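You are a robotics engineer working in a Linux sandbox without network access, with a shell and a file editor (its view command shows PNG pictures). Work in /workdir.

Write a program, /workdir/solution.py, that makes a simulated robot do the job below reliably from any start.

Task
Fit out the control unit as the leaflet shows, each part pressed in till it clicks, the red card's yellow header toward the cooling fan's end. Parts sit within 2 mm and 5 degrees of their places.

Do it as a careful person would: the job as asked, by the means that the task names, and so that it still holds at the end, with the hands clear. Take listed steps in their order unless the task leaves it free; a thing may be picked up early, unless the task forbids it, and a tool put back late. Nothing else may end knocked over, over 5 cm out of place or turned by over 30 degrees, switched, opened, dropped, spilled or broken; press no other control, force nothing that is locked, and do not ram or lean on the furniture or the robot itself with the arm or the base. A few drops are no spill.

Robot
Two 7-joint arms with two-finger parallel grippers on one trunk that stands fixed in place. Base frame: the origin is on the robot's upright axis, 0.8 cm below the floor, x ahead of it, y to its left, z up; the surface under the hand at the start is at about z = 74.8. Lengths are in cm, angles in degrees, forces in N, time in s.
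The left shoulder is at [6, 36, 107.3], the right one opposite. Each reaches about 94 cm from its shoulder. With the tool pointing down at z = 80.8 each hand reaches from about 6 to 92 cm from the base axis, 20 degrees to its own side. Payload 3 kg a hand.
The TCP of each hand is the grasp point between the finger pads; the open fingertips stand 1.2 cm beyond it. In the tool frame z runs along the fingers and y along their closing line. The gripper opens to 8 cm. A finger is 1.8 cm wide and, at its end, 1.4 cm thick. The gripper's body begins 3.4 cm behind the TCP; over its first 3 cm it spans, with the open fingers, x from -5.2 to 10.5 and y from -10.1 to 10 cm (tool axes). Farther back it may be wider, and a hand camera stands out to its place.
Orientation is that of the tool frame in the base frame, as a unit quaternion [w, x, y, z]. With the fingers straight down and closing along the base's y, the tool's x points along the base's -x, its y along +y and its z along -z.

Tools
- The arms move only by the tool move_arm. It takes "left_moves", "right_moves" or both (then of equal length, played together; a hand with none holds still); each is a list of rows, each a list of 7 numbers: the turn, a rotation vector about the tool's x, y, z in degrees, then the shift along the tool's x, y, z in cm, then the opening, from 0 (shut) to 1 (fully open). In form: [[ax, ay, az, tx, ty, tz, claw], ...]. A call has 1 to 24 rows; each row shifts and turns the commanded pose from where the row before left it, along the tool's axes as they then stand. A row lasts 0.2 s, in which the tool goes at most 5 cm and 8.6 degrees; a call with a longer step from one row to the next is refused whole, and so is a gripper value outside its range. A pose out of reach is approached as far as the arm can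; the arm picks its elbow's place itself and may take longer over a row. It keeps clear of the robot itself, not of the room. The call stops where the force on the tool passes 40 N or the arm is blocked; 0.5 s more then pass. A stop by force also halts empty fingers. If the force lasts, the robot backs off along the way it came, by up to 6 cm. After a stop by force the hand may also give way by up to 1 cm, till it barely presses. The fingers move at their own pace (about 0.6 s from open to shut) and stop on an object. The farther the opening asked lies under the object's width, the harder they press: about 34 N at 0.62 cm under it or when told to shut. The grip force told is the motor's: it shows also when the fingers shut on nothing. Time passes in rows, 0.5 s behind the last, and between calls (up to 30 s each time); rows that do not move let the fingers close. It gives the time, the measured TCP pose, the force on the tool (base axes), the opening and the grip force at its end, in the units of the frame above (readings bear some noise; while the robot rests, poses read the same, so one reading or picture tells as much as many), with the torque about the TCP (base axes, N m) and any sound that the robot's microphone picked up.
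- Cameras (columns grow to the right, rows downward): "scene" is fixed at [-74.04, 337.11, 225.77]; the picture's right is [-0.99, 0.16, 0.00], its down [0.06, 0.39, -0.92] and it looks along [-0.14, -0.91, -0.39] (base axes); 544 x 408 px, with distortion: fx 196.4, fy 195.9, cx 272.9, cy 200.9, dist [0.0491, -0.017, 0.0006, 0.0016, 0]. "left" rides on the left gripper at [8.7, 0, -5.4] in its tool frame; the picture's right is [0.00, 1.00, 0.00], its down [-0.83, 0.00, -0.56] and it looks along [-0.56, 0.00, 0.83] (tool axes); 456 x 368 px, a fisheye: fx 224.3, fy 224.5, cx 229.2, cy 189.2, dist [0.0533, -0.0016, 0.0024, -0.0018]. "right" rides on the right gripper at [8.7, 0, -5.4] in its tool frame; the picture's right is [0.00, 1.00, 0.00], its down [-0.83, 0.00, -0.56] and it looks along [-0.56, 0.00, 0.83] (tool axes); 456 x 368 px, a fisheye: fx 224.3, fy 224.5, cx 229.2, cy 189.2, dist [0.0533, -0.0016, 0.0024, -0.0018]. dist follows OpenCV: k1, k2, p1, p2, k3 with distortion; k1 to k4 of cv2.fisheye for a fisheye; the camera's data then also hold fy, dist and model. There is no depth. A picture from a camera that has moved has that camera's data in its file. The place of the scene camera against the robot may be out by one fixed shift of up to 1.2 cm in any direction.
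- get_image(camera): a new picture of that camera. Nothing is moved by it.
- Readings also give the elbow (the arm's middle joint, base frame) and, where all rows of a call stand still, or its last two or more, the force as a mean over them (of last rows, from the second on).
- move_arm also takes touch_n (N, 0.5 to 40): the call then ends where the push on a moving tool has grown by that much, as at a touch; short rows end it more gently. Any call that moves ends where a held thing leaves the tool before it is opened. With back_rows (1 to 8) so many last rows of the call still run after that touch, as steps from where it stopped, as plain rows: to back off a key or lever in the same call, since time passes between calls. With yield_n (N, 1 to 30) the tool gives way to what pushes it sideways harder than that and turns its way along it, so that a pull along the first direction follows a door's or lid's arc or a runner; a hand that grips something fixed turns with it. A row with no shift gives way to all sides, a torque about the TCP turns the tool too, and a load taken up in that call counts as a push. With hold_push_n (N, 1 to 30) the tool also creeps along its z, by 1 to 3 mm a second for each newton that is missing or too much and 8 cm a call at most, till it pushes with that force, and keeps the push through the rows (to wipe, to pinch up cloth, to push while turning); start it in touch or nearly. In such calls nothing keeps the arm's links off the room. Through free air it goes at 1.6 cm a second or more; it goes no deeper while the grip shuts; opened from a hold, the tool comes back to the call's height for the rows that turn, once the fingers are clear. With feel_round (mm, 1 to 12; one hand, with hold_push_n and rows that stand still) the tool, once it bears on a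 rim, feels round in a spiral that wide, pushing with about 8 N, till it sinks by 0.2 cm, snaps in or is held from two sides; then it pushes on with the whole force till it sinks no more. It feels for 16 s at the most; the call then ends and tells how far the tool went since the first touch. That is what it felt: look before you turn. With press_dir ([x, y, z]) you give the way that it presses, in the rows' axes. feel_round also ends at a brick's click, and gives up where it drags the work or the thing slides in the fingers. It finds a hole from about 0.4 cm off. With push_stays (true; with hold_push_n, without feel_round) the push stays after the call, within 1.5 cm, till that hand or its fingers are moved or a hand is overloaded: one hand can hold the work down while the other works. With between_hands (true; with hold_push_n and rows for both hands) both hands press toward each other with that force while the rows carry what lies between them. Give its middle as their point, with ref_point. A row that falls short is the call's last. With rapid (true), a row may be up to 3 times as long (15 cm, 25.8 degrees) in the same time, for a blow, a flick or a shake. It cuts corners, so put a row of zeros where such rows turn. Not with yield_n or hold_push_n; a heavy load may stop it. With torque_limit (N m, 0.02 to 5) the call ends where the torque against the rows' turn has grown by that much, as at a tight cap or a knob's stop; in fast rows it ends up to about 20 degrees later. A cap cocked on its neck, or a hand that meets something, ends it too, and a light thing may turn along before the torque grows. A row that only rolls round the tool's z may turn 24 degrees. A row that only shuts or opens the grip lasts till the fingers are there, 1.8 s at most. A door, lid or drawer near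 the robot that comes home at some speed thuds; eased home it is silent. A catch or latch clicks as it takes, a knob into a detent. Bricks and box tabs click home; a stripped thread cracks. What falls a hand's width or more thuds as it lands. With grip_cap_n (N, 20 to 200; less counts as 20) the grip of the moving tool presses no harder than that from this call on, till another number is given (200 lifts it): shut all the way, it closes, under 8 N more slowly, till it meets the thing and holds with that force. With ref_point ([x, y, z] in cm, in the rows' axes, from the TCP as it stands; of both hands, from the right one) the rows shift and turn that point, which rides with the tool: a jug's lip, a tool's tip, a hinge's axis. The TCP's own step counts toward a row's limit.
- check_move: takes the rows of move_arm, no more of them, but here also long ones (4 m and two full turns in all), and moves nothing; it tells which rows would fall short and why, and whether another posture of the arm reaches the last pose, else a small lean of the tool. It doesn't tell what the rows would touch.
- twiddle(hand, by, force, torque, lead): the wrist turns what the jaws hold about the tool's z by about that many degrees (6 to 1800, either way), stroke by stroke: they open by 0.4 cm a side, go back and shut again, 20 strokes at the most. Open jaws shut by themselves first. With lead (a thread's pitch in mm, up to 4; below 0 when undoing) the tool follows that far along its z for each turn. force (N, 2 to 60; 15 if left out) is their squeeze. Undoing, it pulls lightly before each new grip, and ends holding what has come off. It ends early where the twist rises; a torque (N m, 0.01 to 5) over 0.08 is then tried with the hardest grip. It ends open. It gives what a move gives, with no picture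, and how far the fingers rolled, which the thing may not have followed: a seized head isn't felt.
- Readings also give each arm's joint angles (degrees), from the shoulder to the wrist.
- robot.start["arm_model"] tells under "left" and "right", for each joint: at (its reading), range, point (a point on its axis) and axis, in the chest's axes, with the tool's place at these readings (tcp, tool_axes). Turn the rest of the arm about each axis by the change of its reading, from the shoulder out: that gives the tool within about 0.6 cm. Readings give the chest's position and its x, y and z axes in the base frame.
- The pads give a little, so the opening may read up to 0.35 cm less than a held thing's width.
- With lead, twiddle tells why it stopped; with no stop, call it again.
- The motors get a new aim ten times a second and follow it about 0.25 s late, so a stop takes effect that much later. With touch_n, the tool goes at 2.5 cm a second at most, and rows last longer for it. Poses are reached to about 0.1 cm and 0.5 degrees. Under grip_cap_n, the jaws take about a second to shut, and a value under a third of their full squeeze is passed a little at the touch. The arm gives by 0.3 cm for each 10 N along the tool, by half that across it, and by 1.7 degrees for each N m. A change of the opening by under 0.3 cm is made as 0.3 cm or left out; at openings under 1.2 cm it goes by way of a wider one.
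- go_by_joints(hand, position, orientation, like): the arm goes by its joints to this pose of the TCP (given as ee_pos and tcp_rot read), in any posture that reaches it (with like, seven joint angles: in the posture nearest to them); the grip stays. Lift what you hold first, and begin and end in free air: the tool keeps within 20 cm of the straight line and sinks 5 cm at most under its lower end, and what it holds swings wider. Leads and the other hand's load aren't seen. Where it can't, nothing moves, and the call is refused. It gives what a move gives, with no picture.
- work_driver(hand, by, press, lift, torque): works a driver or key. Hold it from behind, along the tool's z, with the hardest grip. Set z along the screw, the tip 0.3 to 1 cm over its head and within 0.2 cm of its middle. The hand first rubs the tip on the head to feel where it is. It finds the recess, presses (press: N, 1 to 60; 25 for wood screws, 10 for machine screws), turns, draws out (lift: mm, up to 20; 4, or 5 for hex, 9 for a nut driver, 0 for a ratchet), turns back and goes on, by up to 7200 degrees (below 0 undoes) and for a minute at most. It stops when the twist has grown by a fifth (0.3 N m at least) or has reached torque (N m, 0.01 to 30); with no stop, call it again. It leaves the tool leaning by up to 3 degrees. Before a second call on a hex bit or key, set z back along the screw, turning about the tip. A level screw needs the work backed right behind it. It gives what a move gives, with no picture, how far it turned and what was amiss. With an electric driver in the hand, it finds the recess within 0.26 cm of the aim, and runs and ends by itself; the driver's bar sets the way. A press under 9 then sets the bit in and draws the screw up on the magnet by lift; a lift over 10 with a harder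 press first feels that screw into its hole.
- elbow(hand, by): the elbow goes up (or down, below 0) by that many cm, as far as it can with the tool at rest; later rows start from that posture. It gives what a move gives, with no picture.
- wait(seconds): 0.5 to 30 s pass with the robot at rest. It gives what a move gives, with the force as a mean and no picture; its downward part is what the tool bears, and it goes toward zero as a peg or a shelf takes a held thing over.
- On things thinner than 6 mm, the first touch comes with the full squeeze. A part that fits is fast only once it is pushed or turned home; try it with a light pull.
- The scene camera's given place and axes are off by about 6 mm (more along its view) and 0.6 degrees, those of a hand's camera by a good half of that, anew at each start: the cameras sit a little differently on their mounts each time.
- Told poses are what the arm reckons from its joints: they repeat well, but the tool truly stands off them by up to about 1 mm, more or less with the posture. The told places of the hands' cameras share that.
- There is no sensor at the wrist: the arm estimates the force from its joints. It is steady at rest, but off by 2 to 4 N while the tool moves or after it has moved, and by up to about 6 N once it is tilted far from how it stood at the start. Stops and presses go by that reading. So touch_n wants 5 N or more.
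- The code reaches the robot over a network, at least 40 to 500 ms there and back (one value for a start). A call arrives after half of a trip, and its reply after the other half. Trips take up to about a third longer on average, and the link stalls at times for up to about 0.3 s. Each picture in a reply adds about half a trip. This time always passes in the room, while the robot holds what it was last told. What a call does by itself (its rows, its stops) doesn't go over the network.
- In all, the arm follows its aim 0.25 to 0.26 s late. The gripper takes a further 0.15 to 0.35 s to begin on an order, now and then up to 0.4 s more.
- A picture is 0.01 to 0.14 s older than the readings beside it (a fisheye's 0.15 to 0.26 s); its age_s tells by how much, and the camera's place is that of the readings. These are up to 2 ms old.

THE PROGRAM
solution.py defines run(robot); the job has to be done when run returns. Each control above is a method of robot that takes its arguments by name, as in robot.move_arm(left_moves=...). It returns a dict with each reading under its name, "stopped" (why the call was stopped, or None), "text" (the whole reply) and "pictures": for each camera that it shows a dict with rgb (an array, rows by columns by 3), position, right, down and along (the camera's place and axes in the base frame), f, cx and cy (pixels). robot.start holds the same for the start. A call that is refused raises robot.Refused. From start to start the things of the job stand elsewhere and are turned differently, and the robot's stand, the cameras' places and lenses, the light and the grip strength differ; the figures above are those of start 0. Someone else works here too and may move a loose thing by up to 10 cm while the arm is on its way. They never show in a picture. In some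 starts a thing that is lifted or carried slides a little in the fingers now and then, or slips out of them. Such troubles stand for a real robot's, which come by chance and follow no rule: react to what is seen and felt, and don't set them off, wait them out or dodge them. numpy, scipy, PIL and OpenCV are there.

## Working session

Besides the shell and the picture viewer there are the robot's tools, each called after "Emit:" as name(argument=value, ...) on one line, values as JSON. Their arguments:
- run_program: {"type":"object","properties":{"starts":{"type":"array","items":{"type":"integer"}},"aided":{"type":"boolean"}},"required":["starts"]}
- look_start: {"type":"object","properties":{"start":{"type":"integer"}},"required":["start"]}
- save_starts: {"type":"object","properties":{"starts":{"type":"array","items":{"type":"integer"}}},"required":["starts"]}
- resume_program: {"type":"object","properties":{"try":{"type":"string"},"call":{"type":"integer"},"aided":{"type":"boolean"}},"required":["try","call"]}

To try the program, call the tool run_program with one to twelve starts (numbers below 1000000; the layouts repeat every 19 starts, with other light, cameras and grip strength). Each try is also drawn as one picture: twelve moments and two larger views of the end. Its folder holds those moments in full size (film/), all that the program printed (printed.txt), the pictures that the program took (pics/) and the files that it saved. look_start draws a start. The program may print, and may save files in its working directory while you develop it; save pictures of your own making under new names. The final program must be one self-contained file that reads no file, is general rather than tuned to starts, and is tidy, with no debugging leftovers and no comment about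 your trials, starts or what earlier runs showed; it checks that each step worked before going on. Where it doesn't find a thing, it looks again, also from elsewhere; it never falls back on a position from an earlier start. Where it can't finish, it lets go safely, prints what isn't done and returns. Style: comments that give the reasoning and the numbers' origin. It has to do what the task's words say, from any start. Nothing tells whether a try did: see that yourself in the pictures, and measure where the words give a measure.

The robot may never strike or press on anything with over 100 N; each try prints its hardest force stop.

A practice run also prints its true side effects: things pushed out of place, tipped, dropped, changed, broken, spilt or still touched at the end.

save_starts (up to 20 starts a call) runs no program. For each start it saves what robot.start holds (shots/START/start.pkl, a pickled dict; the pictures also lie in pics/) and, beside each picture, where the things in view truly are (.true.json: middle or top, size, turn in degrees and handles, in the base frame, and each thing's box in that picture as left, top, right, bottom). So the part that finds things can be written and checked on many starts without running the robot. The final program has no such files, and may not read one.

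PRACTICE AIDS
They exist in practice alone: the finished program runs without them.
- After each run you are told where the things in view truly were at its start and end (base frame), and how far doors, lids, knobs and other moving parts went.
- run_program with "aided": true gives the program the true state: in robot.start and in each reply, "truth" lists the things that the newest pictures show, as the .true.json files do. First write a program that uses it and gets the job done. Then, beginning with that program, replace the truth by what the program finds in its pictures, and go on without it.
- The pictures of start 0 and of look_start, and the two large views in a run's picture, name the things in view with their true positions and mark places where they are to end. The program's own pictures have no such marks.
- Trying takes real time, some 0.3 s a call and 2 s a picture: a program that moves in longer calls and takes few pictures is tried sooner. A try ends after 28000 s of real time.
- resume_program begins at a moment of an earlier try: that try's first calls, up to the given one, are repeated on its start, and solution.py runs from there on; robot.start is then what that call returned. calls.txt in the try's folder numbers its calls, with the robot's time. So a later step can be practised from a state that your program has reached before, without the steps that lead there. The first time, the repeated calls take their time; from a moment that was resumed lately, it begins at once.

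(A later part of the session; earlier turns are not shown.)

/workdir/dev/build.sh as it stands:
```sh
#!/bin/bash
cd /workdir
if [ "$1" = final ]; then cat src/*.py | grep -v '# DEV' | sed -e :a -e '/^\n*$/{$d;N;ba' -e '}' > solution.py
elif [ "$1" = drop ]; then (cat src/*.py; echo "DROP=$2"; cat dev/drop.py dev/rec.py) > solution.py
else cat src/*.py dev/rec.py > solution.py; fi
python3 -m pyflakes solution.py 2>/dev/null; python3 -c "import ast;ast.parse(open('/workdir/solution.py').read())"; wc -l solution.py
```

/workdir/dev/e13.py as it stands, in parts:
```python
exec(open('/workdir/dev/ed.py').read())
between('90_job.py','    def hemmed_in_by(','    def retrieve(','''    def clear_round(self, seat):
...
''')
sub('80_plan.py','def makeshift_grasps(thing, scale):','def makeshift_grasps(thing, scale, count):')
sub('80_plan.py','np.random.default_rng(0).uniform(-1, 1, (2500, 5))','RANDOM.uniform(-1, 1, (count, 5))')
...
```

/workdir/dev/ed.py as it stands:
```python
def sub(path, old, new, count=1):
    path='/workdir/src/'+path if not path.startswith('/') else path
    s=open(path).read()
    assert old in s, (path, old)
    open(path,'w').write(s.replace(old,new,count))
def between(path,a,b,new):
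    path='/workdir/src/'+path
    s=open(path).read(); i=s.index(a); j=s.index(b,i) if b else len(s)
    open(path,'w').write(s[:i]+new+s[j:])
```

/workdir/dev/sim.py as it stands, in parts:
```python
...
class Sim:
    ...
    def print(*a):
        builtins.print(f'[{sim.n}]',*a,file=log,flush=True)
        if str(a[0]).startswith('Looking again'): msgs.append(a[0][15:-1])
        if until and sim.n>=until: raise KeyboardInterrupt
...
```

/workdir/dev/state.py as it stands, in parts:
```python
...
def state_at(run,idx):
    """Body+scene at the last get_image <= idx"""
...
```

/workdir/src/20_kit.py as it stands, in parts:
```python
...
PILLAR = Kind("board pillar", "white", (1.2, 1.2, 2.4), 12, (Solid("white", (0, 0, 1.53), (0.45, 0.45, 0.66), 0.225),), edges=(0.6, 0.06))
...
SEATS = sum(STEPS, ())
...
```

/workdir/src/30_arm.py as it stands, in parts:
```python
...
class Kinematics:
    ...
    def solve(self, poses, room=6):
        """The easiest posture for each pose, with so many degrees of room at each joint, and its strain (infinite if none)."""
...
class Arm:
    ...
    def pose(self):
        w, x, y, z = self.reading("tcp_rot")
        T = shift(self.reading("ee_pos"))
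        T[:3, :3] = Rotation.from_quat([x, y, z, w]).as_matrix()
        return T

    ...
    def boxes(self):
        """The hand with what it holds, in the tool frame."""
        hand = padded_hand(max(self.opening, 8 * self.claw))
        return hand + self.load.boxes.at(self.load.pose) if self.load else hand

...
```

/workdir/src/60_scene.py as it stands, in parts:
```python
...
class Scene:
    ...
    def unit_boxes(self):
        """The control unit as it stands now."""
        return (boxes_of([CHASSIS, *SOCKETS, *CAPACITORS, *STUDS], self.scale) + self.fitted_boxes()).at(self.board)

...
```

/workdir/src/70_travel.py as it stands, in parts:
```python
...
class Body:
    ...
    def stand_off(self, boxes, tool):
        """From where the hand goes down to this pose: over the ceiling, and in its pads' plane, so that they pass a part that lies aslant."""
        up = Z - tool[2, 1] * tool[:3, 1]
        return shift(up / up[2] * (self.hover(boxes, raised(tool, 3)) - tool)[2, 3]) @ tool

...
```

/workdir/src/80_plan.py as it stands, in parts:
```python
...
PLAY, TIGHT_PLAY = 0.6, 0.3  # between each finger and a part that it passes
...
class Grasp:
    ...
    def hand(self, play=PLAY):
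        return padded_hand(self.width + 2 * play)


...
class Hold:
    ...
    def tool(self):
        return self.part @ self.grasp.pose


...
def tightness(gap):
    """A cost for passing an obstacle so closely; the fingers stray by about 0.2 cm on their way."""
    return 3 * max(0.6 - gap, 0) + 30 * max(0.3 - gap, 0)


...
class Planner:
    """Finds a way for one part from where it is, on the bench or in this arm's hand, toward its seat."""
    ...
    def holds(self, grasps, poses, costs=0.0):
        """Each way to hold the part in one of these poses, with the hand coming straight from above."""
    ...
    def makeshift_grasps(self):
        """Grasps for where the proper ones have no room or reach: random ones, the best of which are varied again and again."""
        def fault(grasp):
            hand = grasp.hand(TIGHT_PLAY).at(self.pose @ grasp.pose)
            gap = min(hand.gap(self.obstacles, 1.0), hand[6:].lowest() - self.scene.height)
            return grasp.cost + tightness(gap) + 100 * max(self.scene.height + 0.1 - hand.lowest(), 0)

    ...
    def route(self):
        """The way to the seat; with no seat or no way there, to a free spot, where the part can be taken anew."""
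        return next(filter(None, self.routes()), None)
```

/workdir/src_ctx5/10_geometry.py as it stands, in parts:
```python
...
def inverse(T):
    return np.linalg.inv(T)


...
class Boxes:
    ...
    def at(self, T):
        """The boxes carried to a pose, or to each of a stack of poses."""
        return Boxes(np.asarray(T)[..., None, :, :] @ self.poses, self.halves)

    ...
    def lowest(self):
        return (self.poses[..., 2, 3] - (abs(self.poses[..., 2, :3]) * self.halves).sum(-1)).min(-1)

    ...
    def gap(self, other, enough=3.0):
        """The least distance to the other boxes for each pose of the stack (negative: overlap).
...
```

```bash
cd /workdir && cat dev/sim.py dev/state.py dev/t49.py dev/lg.sh
```

```text
"""kinematic stand-in for the robot with a flat-shaded renderer: sim.py seed... (env TROUBLE=0/1, HARD=0/1); logs in sim/SEED.txt"""
import os; os.environ['OMP_NUM_THREADS']=os.environ['OPENBLAS_NUM_THREADS']='1'
exec(open('/workdir/dev/off.py').read())
import traceback, builtins
cv2.setNumThreads(1)
START=next(records('017_start50'))[2]
COL=dict(bench=(130,160,165),floor=(150,140,120),socket=(28,30,30),black=(38,40,40),header=(65,165,95),white=(205,212,195),pale=(190,195,180),orange=(220,110,40),blue=(55,90,195),
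         yellow=(215,195,50),red=(190,42,48),green=(65,170,100),brass=(170,140,60)); COL['circuit board']=(38,92,52)
REST=(Solid('white',(0,0,.6),(6.5,2.2,1.2)),Solid('white',(-2.9,0,.5),(.9,5.4,1)),Solid('white',(2.9,0,.5),(.9,5.4,1)))
class Part:
    def __init__(s,kind,pose): s.kind,s.pose,s.seat=kind,pose,None
class Sim:
    class Refused(Exception): pass
    def __init__(s,seed,trouble,hard):
        s.rng=r=np.random.default_rng(seed); s.trouble=trouble; s.n=0; s.t=0; s.events=[]; s.pics={}
        s.h=74.3+r.uniform(-1,1); s.k=k=r.uniform(.94,1.08)
        while True:
            c=np.array([r.uniform(48,75),r.uniform(-12,22)]); T=shift(*c,s.h)@turn(Z*r.uniform(-18,18))
            s.board=raised(T,BOARD_HEIGHT*k)@turn(Z*(r.normal(92,10)+180*r.integers(2)))
            s.leaf=T@shift(r.uniform(15,26),r.uniform(-5,26),0)@turn(Y*34); s.leafbox=Boxes.spanning([(0,.3,-21,21,0,30)]).at(s.leaf)
            if s.leafbox.gap(boxes_of([CHASSIS],k).at(s.board))>1.5: break
        s.T=T; s.extent=(-r.uniform(20,31),55,-r.uniform(60,100),r.uniform(60,100))
        s.spools=[T@shift(r.uniform(28,40),-r.uniform(38,45)-12*i,0) for i in range(2)]
        s.parts=[]; s.rest=shift(0,0,-50); s.arms={}
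        s.rest=s.scatter(boxes_of(REST,k),np.eye(4),False)
        for seat in SEATS:
            kind=seat.kind; face=np.eye(4) if kind in (CARD,FAN) else [turn(Y*90),turn(X*90)][int(np.argmin(kind.size))]@turn(Z*180*r.integers(2))
            s.parts.append(Part(kind,s.scatter(boxes_of(kind.solids,k),face,hard and r.random()<hard)))
        s.start=dict(START); link=Link(s)
        for side in ('left','right'):
            a=Arm(link,side); p=START['pictures'][side]
            s.arms[side]=dict(kin=a.kinematics,aim=a.pose,pose=a.pose,q=a.joints,open=8.,held=None,told=a.told_mount,mount=nudge(r.normal(0,1,6)*(.15,.15,.3,.25,.25,.25)),cast=r.uniform(.92,1.08,3)*r.uniform(.8,1.1))
            m=(np.stack(np.meshgrid(np.arange(456),np.arange(368)),-1)-(p['cx'],p['cy']))/(p['f'],p['fy']); rr=np.linalg.norm(m,axis=-1,keepdims=True)+1e-9; an=rr
            for _ in range(8): an=rr/np.polyval(np.r_[1,p['dist']][::-1],an**2)
            s.arms[side].update(rays=np.float32(np.concatenate([m/rr*np.sin(an),np.cos(an)],-1)),ring=rr[...,0]<1.1,view=View(p,a))
        s.slips=set(r.integers(60,650,r.integers(0,5))) if trouble else set(); s.due=0; s.moves=set(r.integers(60,600,r.integers(0,3))) if trouble else set()
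    def B(s,p): return boxes_of(p.kind.solids,s.k).at(p.pose)
    def fixed(s): return sum((Boxes.spanning([(-3.5,3.5,-3.5,3.5,0,7)]).at(T) for T in s.spools),boxes_of([CHASSIS,*SOCKETS,*CAPACITORS,*STUDS],s.k).at(s.board)+s.leafbox+boxes_of(REST,s.k).at(s.rest))
    def loose(s,but=()): return sum((s.B(p) for p in s.parts if p not in but),Boxes())
    def ok(s,boxes,P,but=()):
        q=place(inverse(s.T),P[:3,3]); L=place(inverse(s.leaf@turn(-Y*34)),P[:3,3])
        return (q[0]>s.extent[0]+3.5 and min(np.hypot(P[0,3]-6,abs(P[1,3])-36),99)<86 and not(L[0]>0 and abs(L[1])<24) and P[0,3]>28
                and boxes.at(P).gap(s.fixed())>.3 and boxes.at(P).gap(s.loose(but)+boxes_of(REST,s.k).at(s.rest))>1.9)
    def scatter(s,boxes,face,hard):
        for i in itertools.count():
            P=s.T@shift(s.rng.uniform(-29,25),s.rng.uniform(-44,48),0)@turn(Z*s.rng.uniform(0,360))@face; P=raised(P,s.h-boxes.at(P).lowest())
            if s.ok(boxes,P) and (not hard or i>300 or boxes.at(P).gap(s.fixed())<2): return P
    def note(s,*a): s.events.append(a[0]); print('SIM',*a)
    def reply(s,stopped=None,heard=None):
        out=dict(time=round(s.t,1),stopped=stopped,heard=heard)
        for side,a in s.arms.items():
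            x,y,z,w=Rotation.from_matrix(a['pose'][:3,:3]).as_quat()
            out.update({side+'_ee_pos':a['pose'][:3,3].tolist(),side+'_tcp_rot':[w,x,y,z],side+'_joint angles':a['q'].tolist(),side+'_opening':a['open'],side+'_ft_force':[0,0,0]})
        return out
    def tick(s):
        s.n+=1; s.due+=s.n in s.slips
        if s.n>6000: raise RuntimeError('endless')
        if s.n in s.moves:
            if min(a['pose'][2,3] for a in s.arms.values())<s.h+10: s.moves.add(s.n+1); return
            free=[p for p in s.parts if not p.seat and not s.holders(p)]
            for _ in range(50):
                d=shift(*s.rng.uniform(-7,7,2),0); R=turn(Z*s.rng.uniform(-25,25))
                if s.n%3==0:
                    new=d@s.board@R
                    if boxes_of([CHASSIS],s.k).at(new).gap(s.loose([p for p in s.parts if p not in free])+s.fixed()[19:])>.5 and new[0,3]<76:
                        for p in s.parts:
                            if p.seat: p.pose=new@inverse(s.board)@p.pose
                        s.board=new; return s.note('moved','chassis')
                elif free:
                    p=free[0]; new=d@shift(p.pose[:3,3])@R@shift(-p.pose[:3,3])@p.pose
                    if s.ok(boxes_of(p.kind.solids,s.k),new,[p]): p.pose=new; return s.note('moved',p.kind.name)
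    def holders(s,p): return [a for a in s.arms.values() if a['held'] and a['held'][0] is p]
    def fall(s,p,wild):
        boxes=boxes_of(p.kind.solids,s.k); others=s.fixed()+s.loose([p])
        for i in range(200):
            P=p.pose
            if wild or i: P=shift(*s.rng.normal(0,3 if wild else .1*i,2),0)@P@turn(s.rng.normal(0,15 if p.kind in (CARD,FAN) else 60,3)*wild)
            P=turned_square(p.kind,P,Z)
            if p.kind is PILLAR and P[2,2]<-.5: P=P@turn(X*90)
            P=raised(P,s.h+7-boxes.at(P).lowest()); zs=np.arange(0,7.01,.05); g=boxes.at(np.array([raised(P,-z) for z in zs])).gap(others); P=raised(P,-zs[np.r_[g,-1].__lt__(0).argmax()-1] if g[0]>=0 else 0)
            if boxes.at(P).lowest()<s.h+.06 or abs(boxes.at(P).lowest()-s.board[2,3])<.06 and boxes_of([CHASSIS],s.k).at(s.board).contain(np.array([[*P[:2,3],s.h+.5]]))[0]:
                if place(inverse(s.T),P[:3,3])[0]>s.extent[0]+.5: break
        p.pose=P
    def grip(s,a,want):
        if a['held'] and want>a['open']+.1:
            p=a['held'][0]; a['held']=None
            if not p.seat and not s.holders(p):
                if s.B(p).lowest()>s.h+2: s.note('LETGO',p.kind.name)
                s.fall(p,False)
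        if not a['held']:
            gap=Boxes.spanning([(-PAD,PAD,-a['open']/2,a['open']/2,-.4,FINGERTIP)]).at(a['pose'])
            for p in s.parts if want<a['open'] else ():
                if gap.gap(s.B(p)[:1])<-.1:
                    pose=turned_square(p.kind,inverse(a['pose'])@p.pose,Y); m,w=span_of(p.kind,s.k,pose[1,:3]); pose[1,3]=-m
                    if want<w: a['held']=(p,pose); p.pose=a['pose']@pose; a['open']=w-.1; return
            a['open']=want
    def contact(s,a):
        hand=hand_boxes(a['open']+.2*bool(a['held'])).at(a['pose']); b=[x for x in s.arms.values() if x is not a][0]; mine=[a['held'][0]] if a['held'] else []
        if hand.gap(hand_boxes(b['open']).at(b['pose']),.1)<-.03: return 'hand'
        O=s.fixed()+s.loose(mine)
        if hand.gap(O,.1)<-.03 or hand.lowest()<s.h-.03: return 'thing'
        if mine and not mine[0].seat and (s.B(mine[0]).gap(O,.1)<-.03 or s.B(mine[0]).lowest()<s.h-.03): return 'load'
    def put(s,a,q):
        a['q']=q; a['pose']=a['kin'].forward(q)[0][0]
        if a['held'] and not a['held'][0].seat: a['held'][0].pose=a['pose']@a['held'][1]
    def move_arm(s,touch_n=None,hold_push_n=None,press_dir=None,feel_round=None,**moves):
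        s.tick(); count=len(next(iter(moves.values()))); s.t+=.5+.2*count; assert 0<count<=24
        for i in range(count):
            for name,rows in moves.items():
                a=s.arms[name[:-6]]; row=np.array(rows[i]); assert np.linalg.norm(row[:3])<=8.6 and np.linalg.norm(row[3:6])<=5 and 0<=row[6]<=1
                s.grip(a,8*row[6])
                if hold_push_n and a['held'] and not a['held'][0].seat:
                    p,pose=a['held']
                    for seat in [x for x in SEATS if x.kind is p.kind and all(q.seat is not x for q in s.parts)]:
                        for S in symmetries(p.kind):
                            home=s.board@seated_pose(seat,s.k)@S; d=difference(home,p.pose)
                            if np.hypot(*d[:2])<.4 and d[2]<1.1 and np.hypot(*d[3:5])<6 and abs(d[5])<(16 if p.kind is PILLAR else 6):
                                s.put(a,a['kin'].follow((home@inverse(pose))[None],a['q'])[0][0]); a['aim']=a['pose']; p.pose,p.seat=home,seat; return s.reply(None,'snap')
                if not row[:6].any(): continue
                was=s.contact(a); q0=a['q']; a['aim']=a['aim']@shift(row[3:6])@turn(row[:3])
                q,ok=a['kin'].follow(a['aim'][None],q0,True,13); s.put(a,q[0]); hit=s.contact(a)
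                if hit and not was:
                    q1=a['q']; lo,hi=0,1
                    for _ in range(4):
                        s.put(a,q0+(q1-q0)*(lo+hi)/2); lo,hi=(lo,(lo+hi)/2) if s.contact(a) else ((lo+hi)/2,hi)
                    s.put(a,q0+(q1-q0)*lo)
                    for b in s.arms.values(): b['aim']=b['pose']
                    if not touch_n: s.note('COLLISION',hit,name,a['pose'][:3,3])
                    return s.reply('force')
                if s.due and a['held'] and not a['held'][0].seat and len(s.holders(a['held'][0]))==1 and s.rng.random()<.03:
                    p=a['held'][0]; s.due-=1; a['held'],a['open'],a['aim']=None,0.,a['pose']; s.fall(p,True); s.note('slip',p.kind.name,p.pose[:3,3]); return s.reply('the held thing left the tool')
        for name in moves:
            a=s.arms[name[:-6]]
            if (distance(a['aim'],a['pose'])>(.3,1.2)).any(): a['aim']=a['pose']
        return s.reply()
    def go_by_joints(s,hand,position,orientation,like):
        s.tick(); a=s.arms[hand]; G=shift(position); G[:3,:3]=Rotation.from_quat(np.roll(orientation,-1)).as_matrix(); q,ok=a['kin'].follow(G[None],like)
        if not ok[0]: raise s.Refused()
        s.put(a,q[0]); a['aim']=G; s.t+=3; return s.reply()
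    def wait(s,seconds): s.tick(); s.t+=seconds; return s.reply()
    def get_image(s,camera):
        s.tick(); a=s.arms[camera]; told=a['pose']@a['told']; C=told@a['mount']; eye=C[:3,3]; rays=a['rays']@np.float32(C[:3,:3].T)
        depth=np.float32((s.h-eye[2])/np.minimum(rays[...,2],-1e-3)); Ti=inverse(s.T); q=place(Ti,eye)+rays@Ti[:3,:3].T*depth[...,None]; e=s.extent
        on=(q[...,0]>e[0])&(q[...,0]<e[1])&(q[...,1]>e[2])&(q[...,1]<e[3]); im=np.where(on[...,None],np.float32(COL['bench']),np.float32(COL['floor'])); depth[~on]=1e4
        def draw(solid,T,k,paint=None):
            T=T@shift(k*np.array(solid.middle)); half=k*np.array(solid.size)/2+1e-3; o=place(inverse(T),eye)
            px=a['view'].pixels(place(T,lattice(0,(1,1,1),.25 if half.max()>3 else 1).reshape(-1,3)*half),C); (x0,y0),(x1,y1)=np.clip(px.min(0)-3,0,999).astype(int),np.clip(px.max(0)+4,0,999).astype(int)
            d=rays[y0:y1,x0:x1]@np.float32(T[:3,:3])+1e-9
            if not d.size: return
            A,Bb=np.float32(-half-o)/d,np.float32(half-o)/d; lo=np.minimum(A,Bb); t0,t1=lo.max(2),np.maximum(A,Bb).min(2); ax=lo.argmax(2); side=np.zeros(t0.shape,bool)
            if solid.radius>=solid.size[0]/2-.01:
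                aa=(d[...,:2]**2).sum(2); bb=d[...,:2]@o[:2]; D=bb*bb-aa*(o[:2]@o[:2]-half[0]**2); sq=np.sqrt(np.maximum(D,0)); c0=(-bb-sq)/aa; side=c0>=t0-1e-4; t0=np.maximum(t0,c0); t1=np.where(D>0,np.minimum(t1,(-bb+sq)/aa),-1)
            hit=(t0<t1)&(t0>0)&(t0<depth[y0:y1,x0:x1]+1e-3); P=o+d[hit]*t0[hit][:,None]; N=np.eye(3)[ax[hit]]*-np.sign(d[hit]); N[side[hit]]=unit(P[side[hit]]*(1,1,0))
            col=np.tile(np.float32(COL[solid.colour]),(len(P),1))
            if paint: paint(P/k,N,col)
            up=N@T[2,:3]; im[y0:y1,x0:x1][hit]=col*(.72+.28*up+.06*(N@T[0,:3]))[:,None]; depth[y0:y1,x0:x1][hit]=t0[hit]
        def pictures(P,N,col):
            cell=np.floor(P[:,1:]/1.1).astype(int); inside=(abs((P[:,1]+21)%21-10.5)<6)&(abs((P[:,2]+15)%10-5.5)<3.3)&(N[:,0]<0); names=['circuit board']*6+['socket','socket','orange','blue','green','yellow','red']
            col[:]*=1.1; col[inside]=np.array([COL[n] for n in names])[((cell[:,0]*7+cell[:,1]*cell[:,0]*3+cell[:,1])%13)[inside]]
        draw(Solid('white',(.15,0,15),(.3,42,30)),s.leaf,1,pictures)
        for T in s.spools: draw(Solid('red',(0,0,3),(6,6,6),3),T,1); draw(Solid('black',(0,0,6.5),(7,7,1),3.5),T,1)
        def rim(P,N,col): col[(abs(P[:,0])>14.5)|(abs(P[:,1])>9)]=COL['white']
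        draw(CHASSIS,s.board,s.k,rim)
        for x in (*SOCKETS,*CAPACITORS,*STUDS): draw(x,s.board,s.k)
        for x in REST: draw(x,s.rest,s.k)
        for p in s.parts:
            def marks(P,N,col,kind=p.kind):
                if kind.ways: col[(abs(N[:,1])>.5)&(abs(P[:,2]-.5)<.25)&(abs((P[:,0]/.762+(kind.ways-1)/2+.5)%1-.5)<.3)&(abs(P[:,0])<.381*kind.ways)]=30
                elif kind not in (FAN,CARD,PILLAR):
                    m=(N[:,2]>.5)&(abs(P[:,1])<.2)&(abs(P[:,0])<.33*kind.size[0]); col[m]=.55*col[m]+.45*(20 if kind.colour in('white','yellow') else 235)
            for i,x in enumerate(p.kind.solids): draw(x.shrunk(.25*x.bevel+.15*x.radius*(p.kind is FAN and not i)),p.pose,s.k,None if i else marks)
        for b in s.arms.values():
            H=hand_boxes(b['open'])
            for i in range(8 if b is a else 11): draw(Solid('black' if i in(0,3,8,9) else 'white',H.poses[i,:3,3],2*H.halves[i]-.1),b['pose'],1)
        im=cv2.GaussianBlur(np.float32(im*a['cast']*a['ring'][...,None]),(0,0),.9)+s.rng.standard_normal(im.shape,np.float32)*1.5
        pic=dict(START['pictures'][camera],rgb=np.clip(im,0,255).astype(np.uint8),position=told[:3,3],right=told[:3,0],down=told[:3,1],along=told[:3,2]); s.pics[s.n]=pic['rgb']
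        return dict(pictures={camera:pic})
def simulate(seed,until=None):
    global print,RANDOM,sim,job
    RANDOM=np.random.default_rng(0); log=open(f'/workdir/sim/{seed}.txt','w'); msgs=[]
    def print(*a):
        builtins.print(f'[{sim.n}]',*a,file=log,flush=True)
        if str(a[0]).startswith('Looking again'): msgs.append(a[0][15:-1])
        if until and sim.n>=until: raise KeyboardInterrupt
    sim=Sim(seed,seed%1000>=500,(0,.3)[seed//1000%2]); t=time.time(); init=Job.__init__
    def hook(self,robot):
        global job
        init(self,robot); job=self
    Job.__init__=hook
    try: run(sim)
    except KeyboardInterrupt: print=builtins.print; return
    except Exception: print('CRASH',traceback.format_exc()); msgs.append('CRASH')
    finally: Job.__init__=init
    print=builtins.print; left=[p for p in sim.parts if not p.seat]
    import collections
    print(seed,'ok' if not left else f'FAIL {len(left)}',sim.n,f'{time.time()-t:.0f}s',*sim.events,'|',dict(collections.Counter(msgs)) or '',flush=True)
if 'sim.py' in sys.argv[0]:
    for seed in sys.argv[1:]: simulate(int(seed))
exec(open('/workdir/dev/pics.py').read().split("if __name__")[0])
def state_at(run,idx):
    """Body+scene at the last get_image <= idx"""
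    rs=records(run); start=next(rs)[2]; last=None; reply=start
    for i,(n,k,r) in enumerate(rs,1):
        if i>idx: break
        if isinstance(r,str): continue
        if n=='get_image': last=i
        else: reply=r
    v=list(dev_views(run,[last]))[0]
    body=Body(FakeRobot(start),v.scene); body.link.reply=reply
    for a in body.arms:
        a.aim=a.pose; a.claw=a.opening/8
        if a.side==v.arm.side: a.load=v.arm.load; a.mount=v.arm.mount; a.palette=v.arm.palette; arm=a
    return body,arm,v
exec(open('/workdir/dev/pics.py').read().split("if __name__")[0])
R={0:'017_start38',1:'017_start39',2:'015_start21',3:'017_start41',4:'016_start23',5:'017_start24',6:'016_start25',7:'017_start45',8:'016_start27',9:'016_start28',10:'015_start29',11:'016_start30',12:'017_start50',13:'017_start32',14:'017_start33',15:'017_start34',16:'017_start35',17:'017_start36',18:'017_start37'}
L={}
for k,run in R.items():
    for v in dev_views(run):
        if v.scene.things: break
    sc=v.scene; c,size,ang=cv2.minAreaRect(sc.outline); lf=sc.clutter.poses[0]; h=sc.clutter.halves[0]
    foot=place(lf,(-h[0],0,-11)); yaw=np.degrees(np.arctan2(-lf[0,1],lf[1,1]))
    L[k]=dict(run=run,board=sc.board,scale=sc.scale,outline=sc.outline,foot=foot,yaw=yaw,width=2*h[1]-2,clutter=(sc.clutter.poses,sc.clutter.halves),things=[(t.kind and KINDS.index(t.kind),t.pose,t.boxes.halves) for t in sc.things],palette=v.arm.palette)
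    T=inverse(shift(sc.board[:3,3])@turn(Z*yaw)); ts=[t for t in sc.things if t.kind and sc.inset([t.pose[:3,3]])[0]>0 and np.linalg.norm(place(T,t.pose[:3,3]))<55]
    P=np.array([place(T,t.pose[:3,3])[:2] for t in ts])
    print(k,'yaw',round(yaw),'bd',round((np.degrees(np.arctan2(sc.board[1,0],sc.board[0,0]))-yaw)%180),'foot',place(T,foot)[:2].round(),round(2*h[1]-2),'edge',round(sc.inset([sc.board[:3,3]])[0]),'x',P.min(0)[0].round(),P.max(0)[0].round(),'y',P.min(0)[1].round(),P.max(0)[1].round(),
      'gaps',np.array([min(t.boxes.at(t.pose).gap(B(t),20) for t in ts) for B in (lambda t:sc.unit_boxes(),lambda t:sc.clutter,lambda t:sc.loose_boxes(t,True))]).round(1),np.sort(sc.inset([t.pose[:3,3] for t in ts]))[:2].round())
pickle.dump(L,open('/workdir/dev/layouts.pkl','wb'))
#!/bin/bash
# lg.sh run [from to] : condensed log
grep -vE "\]    (examine|route|board|touch|press|swing|pick [a-z]+ (0\.[6-9]|1)|load [a-z]+ (0\.[5-9]|1))|HEARD|Looking for it|REFUSED go_by" /workdir/runs/$1/log.txt | awk -v a=${2:-0} -v b=${3:-99999} '{n=substr($1,2)+0} n>=a&&n<=b' | uniq | sed -e 's/STOP stopped.*held thing left.*/SLIP/; s/Looking again: //; s/terminal block/blk/; s/board pillar/pillar/; s/  */ /g; s/\[[0-9]*\] The .* is in\./ok/; s/\[ /[/g' | cut -c1-110 | tr '\n' '|'; echo
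```

```bash
cd /workdir && cp -r src src_ctx6 && (nohup python3 dev/sim.py 1 2 3 4 5 6 501 502 503 1001 1002 1003 > sim/a.out 2>&1 &) ; cat > dev/t50.py <<'EOF'
import os; os.environ['OMP_NUM_THREADS']=os.environ['OPENBLAS_NUM_THREADS']='1'
exec(open('/workdir/dev/state.py').read())
body,arm,v=state_at('017_start36',450)
sc=body.scene
print(len(sc.fitted),[(t.kind and t.kind.name,t.pose[:2,3].round(1)) for t in sc.things])
t=min([t for t in sc.things if t.kind is PILLAR],key=lambda t:np.linalg.norm(t.pose[:2,3]-(84,-.9)))
allf=list(sc.fitted)
for n in (0,4,8):
    sc.fitted=allf[:n]; t0=time.time()
    P=Planner(body,t,SEATS[8]); r=P.route()
    if r:
        g=r.first.grasp
        print(n,r.first.arm.side,r.to_seat,round(r.cost,1),round(g.cost,1),r.first.play,g.hand(r.first.play).at(r.first.tool).gap(P.obstacles).round(2),r.first.tool[:3,2].round(2),round(time.time()-t0,1))
    else: print(n,None,round(time.time()-t0,1))
EOF
python3 dev/t50.py
```

```text
9 [('board pillar', array([84. , -0.9])), ('5-way terminal block', array([ 50. , -10.5])), ('board pillar', array([56.2,  2.3])), ('4-way terminal block', array([59.6, 50.2])), ('3-way terminal block', array([77.5, 34.3])), ('2-way terminal block', array([50.1, 11.8])), ('board pillar', array([50.3,  2.5])), ('logic card', array([ 72.1, -26.1]))]
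0 None 8.3
4 right False 30.7 12.6 0.6 0.25 [ 0.4   0.12 -0.91] 8.7
8 right False 32.6 12.8 0.6 0.2 [ 0.38  0.16 -0.91] 8.7
```

```bash
cd /workdir && cat > dev/t51.py <<'EOF'
import os; os.environ['OMP_NUM_THREADS']=os.environ['OPENBLAS_NUM_THREADS']='1'
exec(open('/workdir/dev/state.py').read())
body,arm,v=state_at('017_start36',450)
sc=body.scene
t=min([t for t in sc.things if t.kind is PILLAR],key=lambda t:np.linalg.norm(t.pose[:2,3]-(84,-.9)))
print(t.pose.round(2), (inverse(sc.board)@t.pose).round(2), sc.scale, t.boxes.at(t.pose).gap(sc.unit_boxes()))
allf=list(sc.fitted)
for n in (0,0,4):
    sc.fitted=allf[:n]; t0=time.time()
    P=Planner(body,t,SEATS[8]); gs=P.makeshift_grasps()
    print(n,len(P.holds(gs,[P.pose])))
    for g in gs[:25:5]:
        tool=P.pose@g.pose; hand=g.hand(TIGHT_PLAY); hv=body.stand_off(hand+t.boxes.at(inverse(g.pose)),tool)
        print('  ',round(g.cost,1),hand.at(np.linspace(tool,hv,5)).gap(P.obstacles,1).round(2),tool[:3,2].round(2),tool[:3,1].round(2),(hand.at(tool).lowest()-sc.height).round(2),[a.kinematics.solve(np.array([tool,hv]))[1].round(1) for a in body.arms])
EOF
python3 dev/t51.py
```

```text
[[ 0.    0.44  0.9  83.96]
 [-0.    0.9  -0.44 -0.9 ]
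 [-1.    0.    0.   75.51]
 [ 0.    0.    0.    1.  ]] [[ 0.   -0.86  0.5   9.14]
 [ 0.    0.5   0.86 15.15]
 [-1.    0.    0.   -1.05]
 [ 0.    0.    0.    1.  ]] 1.0462374758499409 3.0
0 0
   3.3 [-0.1   0.61  1.    1.    1.  ] [ 0.39 -0.28 -0.88] [-0.44 -0.89  0.09] 0.14 [array([1.2, 0.3]), array([inf, inf])]
   3.7 [-0.1   0.44  1.    1.    1.  ] [ 0.41 -0.28 -0.87] [-0.45 -0.89  0.08] 0.18 [array([1.1, 0.3]), array([inf, inf])]
   4.1 [-0.1   0.51  1.    1.    1.  ] [ 0.4  -0.28 -0.87] [-0.45 -0.89  0.07] 0.25 [array([1.2, 0.3]), array([inf, inf])]
   5.1 [-0.08  0.38  1.    1.    1.  ] [ 0.44 -0.31 -0.84] [-0.46 -0.88  0.09] 0.3 [array([0.9, 0.1]), array([inf, inf])]
   3.9 [-0.12  0.51  1.    1.    1.  ] [ 0.4  -0.26 -0.88] [-0.45 -0.89  0.06] 0.25 [array([1.3, 0.4]), array([inf, inf])]
0 16
   13.0 [0.3 1.  1.  1.  1. ] [ 0.39  0.14 -0.91] [ 0.12 -0.99 -0.1 ] 0.12 [array([inf, inf]), array([2. , 0.6])]
   13.3 [0.24 1.   1.   1.   1.  ] [ 0.39  0.15 -0.91] [ 0.13 -0.99 -0.11] 0.12 [array([inf, inf]), array([1.7, 0.5])]
   12.5 [0.2 1.  1.  1.  1. ] [ 0.4   0.12 -0.91] [ 0.1  -0.99 -0.09] 0.17 [array([inf, inf]), array([1.8, 0.5])]
   12.7 [0.25 1.   1.   1.   1.  ] [ 0.39  0.16 -0.91] [ 0.11 -0.99 -0.13] 0.08 [array([inf, inf]), array([1.7, 0.5])]
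   5.4 [-0.07  0.31  1.    1.    1.  ] [ 0.43 -0.28 -0.86] [-0.46 -0.88  0.05] 0.37 [array([1.1, 0.3]), array([inf, inf])]
4 25
   12.6 [0.3 1.  1.  1.  1. ] [ 0.38  0.15 -0.91] [ 0.11 -0.99 -0.11] 0.11 [array([inf, inf]), array([2. , 0.6])]
   12.7 [0.27 1.   1.   1.   1.  ] [ 0.38  0.16 -0.91] [ 0.1  -0.99 -0.13] 0.13 [array([inf, inf]), array([1.8, 0.5])]
   12.1 [0.25 1.   1.   1.   1.  ] [ 0.39  0.13 -0.91] [ 0.09 -0.99 -0.11] 0.15 [array([inf, inf]), array([2. , 0.6])]
   12.2 [0.24 1.   1.   1.   1.  ] [ 0.38  0.16 -0.91] [ 0.09 -0.99 -0.14] 0.09 [array([inf, inf]), array([1.8, 0.5])]
   12.1 [0.19 0.97 1.   1.   1.  ] [ 0.38  0.16 -0.91] [ 0.09 -0.99 -0.13] 0.1 [array([inf, inf]), array([1.7, 0.5])]
```

```bash
cd /workdir && python3 - <<'EOF'
exec(open('dev/ed.py').read())
sub('80_plan.py',"return grasp.cost + tightness(gap) + 100 * max(self.scene.height + 0.1 - hand.lowest(), 0)",
"return grasp.cost + tightness(gap) + 150 * max(0.1 - min(gap, hand.lowest() - self.scene.height), 0)")
EOF
python3 dev/t50.py | tail -3; cat sim/a.out; cat dev/off.py
```

```text
0 right False 27.7 11.9 0.6 0.3 [ 0.36  0.18 -0.91] 7.9
4 right False 28.3 12.2 0.6 0.31 [ 0.36  0.17 -0.92] 8.3
8 right False 35.1 12.6 0.6 0.12 [ 0.39  0.13 -0.91] 8.3
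"""offline helpers: load src modules, replay recorded pictures as Views"""
import glob, pickle, sys, time, json, os
for _f in sorted(glob.glob('/workdir/src/*.py')): exec(compile(open(_f).read(),_f,'exec'))
np.set_printoptions(precision=2,suppress=True,linewidth=170)
def records(run):
    for k in ['']+list(range(1,99)):
        if not os.path.exists(f'/workdir/runs/{run}/rec{k}.pkl'): return
        f=open(f'/workdir/runs/{run}/rec{k}.pkl','rb')
        while True:
            try: x=pickle.load(f)
            except (EOFError,pickle.UnpicklingError): break
            yield x
_View_init=View.__init__
def _vi(self,picture,arm):
    if isinstance(picture['rgb'],bytes): picture=dict(picture,rgb=cv2.imdecode(np.frombuffer(picture['rgb'],np.uint8),1))
    _View_init(self,picture,arm)
View.__init__=_vi
class FakeRobot:
    class Refused(Exception): pass
    def __init__(s,start): s.start=start
def load(run,limit=10**9):
    rs=records(run); start=next(rs)[2]; link=Link(FakeRobot(start)); arms={h:Arm(link,h) for h in('left','right')}; views=[]; truth={}
    for i,(n,k,r) in enumerate(rs):
        if isinstance(r,str): continue
        for t in r.get('truth',[]): truth[(t['name'],tuple(t['centre']))]=t
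        if n=='get_image':
            v=View(r['pictures'][k['camera']],arms[k['camera']]); v.index=i+1; views.append(v)
            if len(views)>=limit: break
        elif n!='check_move': link.reply=r
    return link,arms,views,list(truth.values())
def sheet(ims,nc,path='/workdir/view/a.png',sc=1,flip=True):
    ims=[np.clip(i,0,255).astype(np.uint8) for i in ims]
    ims=[np.dstack([i]*3) if i.ndim==2 else i for i in ims]
    ims=[cv2.resize(np.ascontiguousarray(i[::-1,::-1] if flip else i),None,fx=sc,fy=sc,interpolation=cv2.INTER_AREA if sc<1 else cv2.INTER_CUBIC) for i in ims]
    while len(ims)%nc: ims.append(ims[0]*0)
    cv2.imwrite(path,np.vstack([np.hstack(ims[i:i+nc]) for i in range(0,len(ims),nc)])[...,::-1])
def masks(v):
    out=v.rgb*0+110
    for c,col in(('white',(255,255,255)),('black',(0,0,0)),('warm',(255,120,0)),('blue',(0,0,255)),('green',(0,200,0))): out[v.likeness(c)>.5]=col
    return out
def crop(v,im,p,r=24,sc=4):
    u=v.pixels(np.array(p,float)); return cv2.resize(cv2.getRectSubPix(np.clip(im,0,255).astype(np.uint8),(2*r,2*r),(round(float(u[0]))-.5,round(float(u[1]))-.5)),None,fx=sc,fy=sc,interpolation=cv2.INTER_NEAREST)
```

```bash
cd /workdir && dev/build.sh && cat dev/rec.py && cat sim/a.out
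```

```text
2181 solution.py
# DEV: record all calls
import pickle as _pk, time as _tm, builtins as _bi, traceback as _tb
_log=open('log.txt','w'); _state={'shown':0}
def print(*a,**k):
    n=_state['rec']._n if 'rec' in _state else 0
    _bi.print(f'[{n}]',*a,file=_log,flush=True)
    if str(a[0]).startswith(('FAILED','Not fitted','All parts','cpu','CRASH')): _bi.print(f'[{n}]',*a)
class _Rec:
    def __init__(s,r):
        s._r=r; s.start=r.start; s.Refused=r.Refused; s._k=0; s._f=open('rec.pkl','wb'); s._n=0; _state['rec']=s; s._put(('start',{},r.start))
    def _put(s,x):
        if s._f.tell()>35e6: s._f.close(); s._k+=1; s._f=open(f'rec{s._k}.pkl','wb')
        _pk.dump(x,s._f); s._f.flush()
    def __getattr__(s,n):
        def f(**k):
            s._n+=1
            try: out=getattr(s._r,n)(**k)
            except s._r.Refused as e:
                s._put((n,k,str(e))); print('REFUSED',n,str(e)[:200]); raise
            keep=out
            if n=='get_image' and 'job' in _state:
                j=_state['job']; sc=j.scene; a=[a for a in j.body.arms if a.side==k['camera']][0]
                pics={c:dict(p,rgb=cv2.imencode('.png',np.asarray(p['rgb'],np.uint8))[1].tobytes()) for c,p in out['pictures'].items()}
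                keep=dict(out,pictures=pics,dev=dict(mount=np.array(a.mount),palette=a.palette,board=sc.board,scale=sc.scale,fitted=[SEATS.index(x) for x in sc.fitted],
                    load=a.load and (KINDS.index(a.load.kind),a.load.pose),things=[(t.kind and KINDS.index(t.kind),t.pose,t.boxes.halves) for t in sc.things],
                    outline=sc.outline,clutter=(sc.clutter.poses,sc.clutter.halves)))
            s._put((n,k,keep))
            if out.get('heard') and out['heard']!='snap': print('HEARD',out['heard'])
            if out.get('stopped') and not k.get('touch_n') and not k.get('hold_push_n'): print('STOP',out['stopped'][:90])
            return out
        return f
_init=Job.__init__
def _hook(self,robot):
    _init(self,robot); _state['job']=self
Job.__init__=_hook
_run=run
def run(robot):
    t=_tm.process_time()
    try: _run(_Rec(robot))
    except Exception: print('CRASH',_tb.format_exc()[-900:])
    print('cpu',round(_tm.process_time()-t),'time',_state['job'].body.link.reply['time'])
```

Emit:
run_program(starts=[53,55,51,52])

```text
start 53: the program ran to its end; ended at 1513 s after 696 calls; force stops 0; side effects: none; picture: runs/018_start53/film.png
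truly, at the start (base frame, cm): control chassis middle [49.3, 16.7, 77.1], turned 103.0 degrees; plug-in relay middle [66.3, 30.1, 76.1], turned 9.0 degrees; plug-in relay middle [62.0, 37.2, 76.1], turned 140.0 degrees; plug-in relay middle [31.4, 34.1, 76.1], turned 62.0 degrees; cartridge fuse middle [54.7, 38.2, 75.6], turned 141.0 degrees; cartridge fuse middle [33.5, 48.8, 75.6], turned 163.0 degrees; cartridge fuse middle [64.9, 13.9, 75.6], turned -172.0 degrees; three-way terminal block middle [58.2, 48.5, 75.7], turned -100.0 degrees; five-way terminal block middle [38.7, 41.3, 75.7], turned 141.0 degrees; two-way terminal block middle [34.2, -1.7, 75.7], turned -104.0 degrees; four-way terminal block middle [48.5, 39.0, 75.7], turned -163.0 degrees; encoder module middle [62.9, -23.2, 75.7], turned 126.0 degrees; cooling fan middle [59.2, -7.1, 75.8], turned 64.0 degrees; board pillar middle [32.4, 22.0, 75.6], turned 30.0 degrees; board pillar middle [50.0, -3.8, 75.6], turned -38.0 degrees; board pillar middle [67.7, 1.6, 75.6], turned -110.0 degrees
truly, at the end (base frame, cm): control chassis middle [49.2, 16.7, 77.1], turned 103.0 degrees; cartridge fuse middle [52.2, 3.5, 78.3], turned -77.0 degrees; three-way terminal block middle [59.0, 6.7, 78.2], turned -78.0 degrees; five-way terminal block middle [57.4, 14.1, 78.2], turned 103.0 degrees; four-way terminal block middle [54.0, 28.9, 78.2], turned -78.0 degrees; cooling fan middle [40.5, 25.8, 79.7], turned -168.0 degrees; board pillar middle [48.9, 27.7, 78.3], turned -16.0 degrees; board pillar middle [45.3, 26.9, 78.3], turned 14.0 degrees; logic card middle [48.1, 22.5, 80.1], turned 102.0 degrees; screw carton middle [78.8, 74.1, 78.3], turned -88.0 degrees; leaflet middle [77.9, 33.9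, 88.5], turned -85.0 degrees; ear plug tub middle [49.1, -90.7, 77.6], turned -81.0 degrees; lens cleaner bottle middle [57.6, -93.4, 78.7], turned -81.0 degrees
[696] All parts are fitted.
[696] cpu 93 time 1513.3

start 55: the program ran to its end; ended at 1630 s after 820 calls; force stops 0; side effects: none; picture: runs/018_start55/film.png
truly, at the start (base frame, cm): control chassis middle [68.2, 7.1, 77.0], turned -86.0 degrees; plug-in relay middle [70.3, 43.2, 76.0], turned 20.0 degrees; plug-in relay middle [43.6, 17.6, 76.0], turned 7.0 degrees; plug-in relay middle [61.3, 32.3, 76.0], turned 123.0 degrees; cartridge fuse middle [78.0, 26.5, 75.5], turned 160.0 degrees; cartridge fuse middle [72.0, 31.8, 75.5], turned -135.0 degrees; cartridge fuse middle [69.3, 37.5, 75.5], turned -88.0 degrees; three-way terminal block middle [77.4, 34.2, 75.7], turned -166.0 degrees; five-way terminal block middle [50.0, -10.5, 75.7], turned 47.0 degrees; two-way terminal block middle [50.2, 11.7, 75.7], turned -88.0 degrees; four-way terminal block middle [59.6, 50.0, 75.7], turned 178.0 degrees; encoder module middle [58.7, -26.3, 75.7], turned 75.0 degrees; cooling fan middle [79.8, -18.2, 75.7], turned -64.0 degrees; board pillar middle [84.2, -1.2, 75.5], turned -28.0 degrees; board pillar middle [50.1, 2.8, 75.5], turned 122.0 degrees; board pillar middle [55.6, 3.1, 75.5], turned 106.0 degrees
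truly, at the end (base frame, cm): control chassis middle [68.2, 7.1, 77.0], turned -86.0 degrees; plug-in relay middle [73.8, 20.1, 78.7], turned -86.0 degrees; plug-in relay middle [74.1, 15.4, 78.7], turned -86.0 degrees; plug-in relay middle [74.4, 10.7, 78.7], turned 94.0 degrees; cartridge fuse middle [67.3, 20.2, 78.1], turned 94.0 degrees; cartridge fuse middle [67.5, 16.5, 78.1], turned 94.0 degrees; cartridge fuse middle [67.8, 12.9, 78.1], turned 95.0 degrees; three-way terminal block middle [60.3, 18.1, 78.0], turned -86.0 degrees; five-way terminal block middle [60.8, 10.8, 78.0], turned -86.0 degrees; two-way terminal block middle [61.3, 3.5, 78.0], turned 94.0 degrees; four-way terminal block middle [61.8, -3.8, 78.0], turned -86.0 degrees; encoder module middle [74.8, 5.4, 78.9], turned 94.0 degrees; cooling fan middle [75.2, -2.9, 79.5], turned -176.0 degrees; board pillar middle [70.5, -3.2, 78.2], turned 161.0 degrees; board pillar middle [66.3, 6.0, 78.2], turned 160.0 degrees; board pillar middle [66.9, -3.4, 78.2], turned 168.0 degrees
[820] All parts are fitted.
[820] cpu 92 time 1629.7

start 51: the program ran to its end; ended at 1487 s after 740 calls; force stops 0; side effects: none; picture: runs/018_start51/film.png
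truly, at the start (base frame, cm): control chassis middle [54.7, 12.8, 76.5], turned -78.0 degrees; plug-in relay middle [40.2, 34.0, 75.5], turned -112.0 degrees; plug-in relay middle [37.6, 26.9, 75.5], turned -16.0 degrees; plug-in relay middle [69.0, 21.8, 75.5], turned 170.0 degrees; cartridge fuse middle [52.8, 43.7, 75.0], turned -43.0 degrees; cartridge fuse middle [53.6, 32.4, 75.0], turned -161.0 degrees; cartridge fuse middle [31.0, 20.7, 75.0], turned -58.0 degrees; three-way terminal block middle [64.9, 33.8, 75.1], turned -113.0 degrees; five-way terminal block middle [41.6, -1.4, 75.1], turned 19.0 degrees; two-way terminal block middle [42.7, 9.7, 75.1], turned -47.0 degrees; four-way terminal block middle [57.6, 37.0, 75.1], turned 81.0 degrees; encoder module middle [54.3, -6.4, 75.1], turned -118.0 degrees; cooling fan middle [62.3, -23.8, 75.2], turned 142.0 degrees; board pillar middle [49.1, -13.3, 75.0], turned -54.0 degrees; board pillar middle [32.0, 15.5, 75.0], turned 152.0 degrees; board pillar middle [34.7, 6.3, 75.0], turned -11.0 degrees
truly, at the end (base frame, cm): control chassis middle [54.6, 12.8, 76.5], turned -78.0 degrees; plug-in relay middle [58.2, 26.4, 78.2], turned -78.0 degrees; plug-in relay middle [59.3, 21.7, 78.1], turned 102.0 degrees; plug-in relay middle [60.3, 17.2, 78.1], turned 103.0 degrees; cartridge fuse middle [51.8, 25.5, 77.6], turned 102.0 degrees; cartridge fuse middle [52.6, 21.9, 77.6], turned 103.0 degrees; cartridge fuse middle [53.4, 18.4, 77.6], turned -78.0 degrees; three-way terminal block middle [45.3, 22.4, 77.5], turned -77.0 degrees; five-way terminal block middle [46.8, 15.3, 77.5], turned -78.0 degrees; two-way terminal block middle [48.4, 8.2, 77.5], turned -78.0 degrees; four-way terminal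 block middle [50.0, 1.1, 77.5], turned -78.0 degrees; encoder module middle [61.4, 12.1, 78.3], turned -78.0 degrees; cooling fan middle [63.0, 4.0, 79.0], turned 102.0 degrees; board pillar middle [52.9, 11.3, 77.7], turned 163.0 degrees; board pillar middle [58.4, 3.0, 77.7], turned -168.0 degrees; board pillar middle [56.4, 12.1, 77.7], turned -167.0 degrees
[740] All parts are fitted.
[740] cpu 130 time 1487.3

start 52: the program ran to its end; ended at 2164 s after 1200 calls; force stops 0; side effects: none; picture: runs/018_start52/film.png
truly, at the start (base frame, cm): control chassis middle [48.4, 21.7, 76.8], turned -89.0 degrees; plug-in relay middle [47.9, 43.2, 75.8], turned -59.0 degrees; plug-in relay middle [55.9, 47.8, 75.8], turned 69.0 degrees; plug-in relay middle [54.1, 57.5, 75.8], turned -37.0 degrees; cartridge fuse middle [69.4, 21.5, 75.4], turned 106.0 degrees; cartridge fuse middle [38.6, 55.1, 75.4], turned -97.0 degrees; cartridge fuse middle [39.7, 43.2, 75.4], turned 116.0 degrees; three-way terminal block middle [63.0, 24.6, 75.6], turned 86.0 degrees; five-way terminal block middle [32.5, 40.2, 75.6], turned 93.0 degrees; two-way terminal block middle [65.5, 38.2, 75.6], turned 138.0 degrees; four-way terminal block middle [48.4, -0.3, 75.6], turned -26.0 degrees; encoder module middle [65.0, -8.0, 75.6], turned -33.0 degrees; cooling fan middle [77.5, 6.4, 75.6], turned -37.0 degrees; board pillar middle [70.7, 1.1, 75.4], turned 134.0 degrees; board pillar middle [34.5, -4.0, 75.4], turned 17.0 degrees; board pillar middle [65.2, -2.3, 75.4], turned -174.0 degrees
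truly, at the end (base frame, cm): control chassis middle [48.4, 21.7, 76.8], turned -89.0 degrees; plug-in relay middle [54.5, 24.7, 78.4], turned 91.0 degrees; plug-in relay middle [54.5, 29.2, 78.4], turned 91.0 degrees; plug-in relay middle [54.4, 33.6, 78.4], turned 90.0 degrees; cartridge fuse middle [48.3, 34.1, 77.9], turned 91.0 degrees; cartridge fuse middle [48.3, 30.6, 77.9], turned 91.0 degrees; cartridge fuse middle [48.3, 27.2, 77.9], turned 91.0 degrees; three-way terminal block middle [63.0, 24.6, 75.6], turned 86.0 degrees; five-way terminal block middle [32.5, 40.2, 75.6], turned 93.0 degrees; two-way terminal block middle [65.5, 38.2, 75.6], turned 138.0 degrees; four-way terminal block middle [48.4, -0.3, 75.6], turned -26.0 degrees; encoder module middle [54.6, 19.8, 78.6], turned -89.0 degrees; cooling fan middle [54.5, 11.9, 79.2], turned -179.0 degrees; board pillar middle [49.9, 20.8, 77.9], turned 180.0 degrees; board pillar middle [50.0, 11.8, 77.9], turned -179.0 degrees; board pillar middle [46.5, 20.7, 77.9], turned 151.0 degrees
[1200] Not fitted: logic card, 3-way terminal block, 5-way terminal block, 2-way terminal block, 4-way terminal block
[1200] cpu 147 time 2164.1
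```

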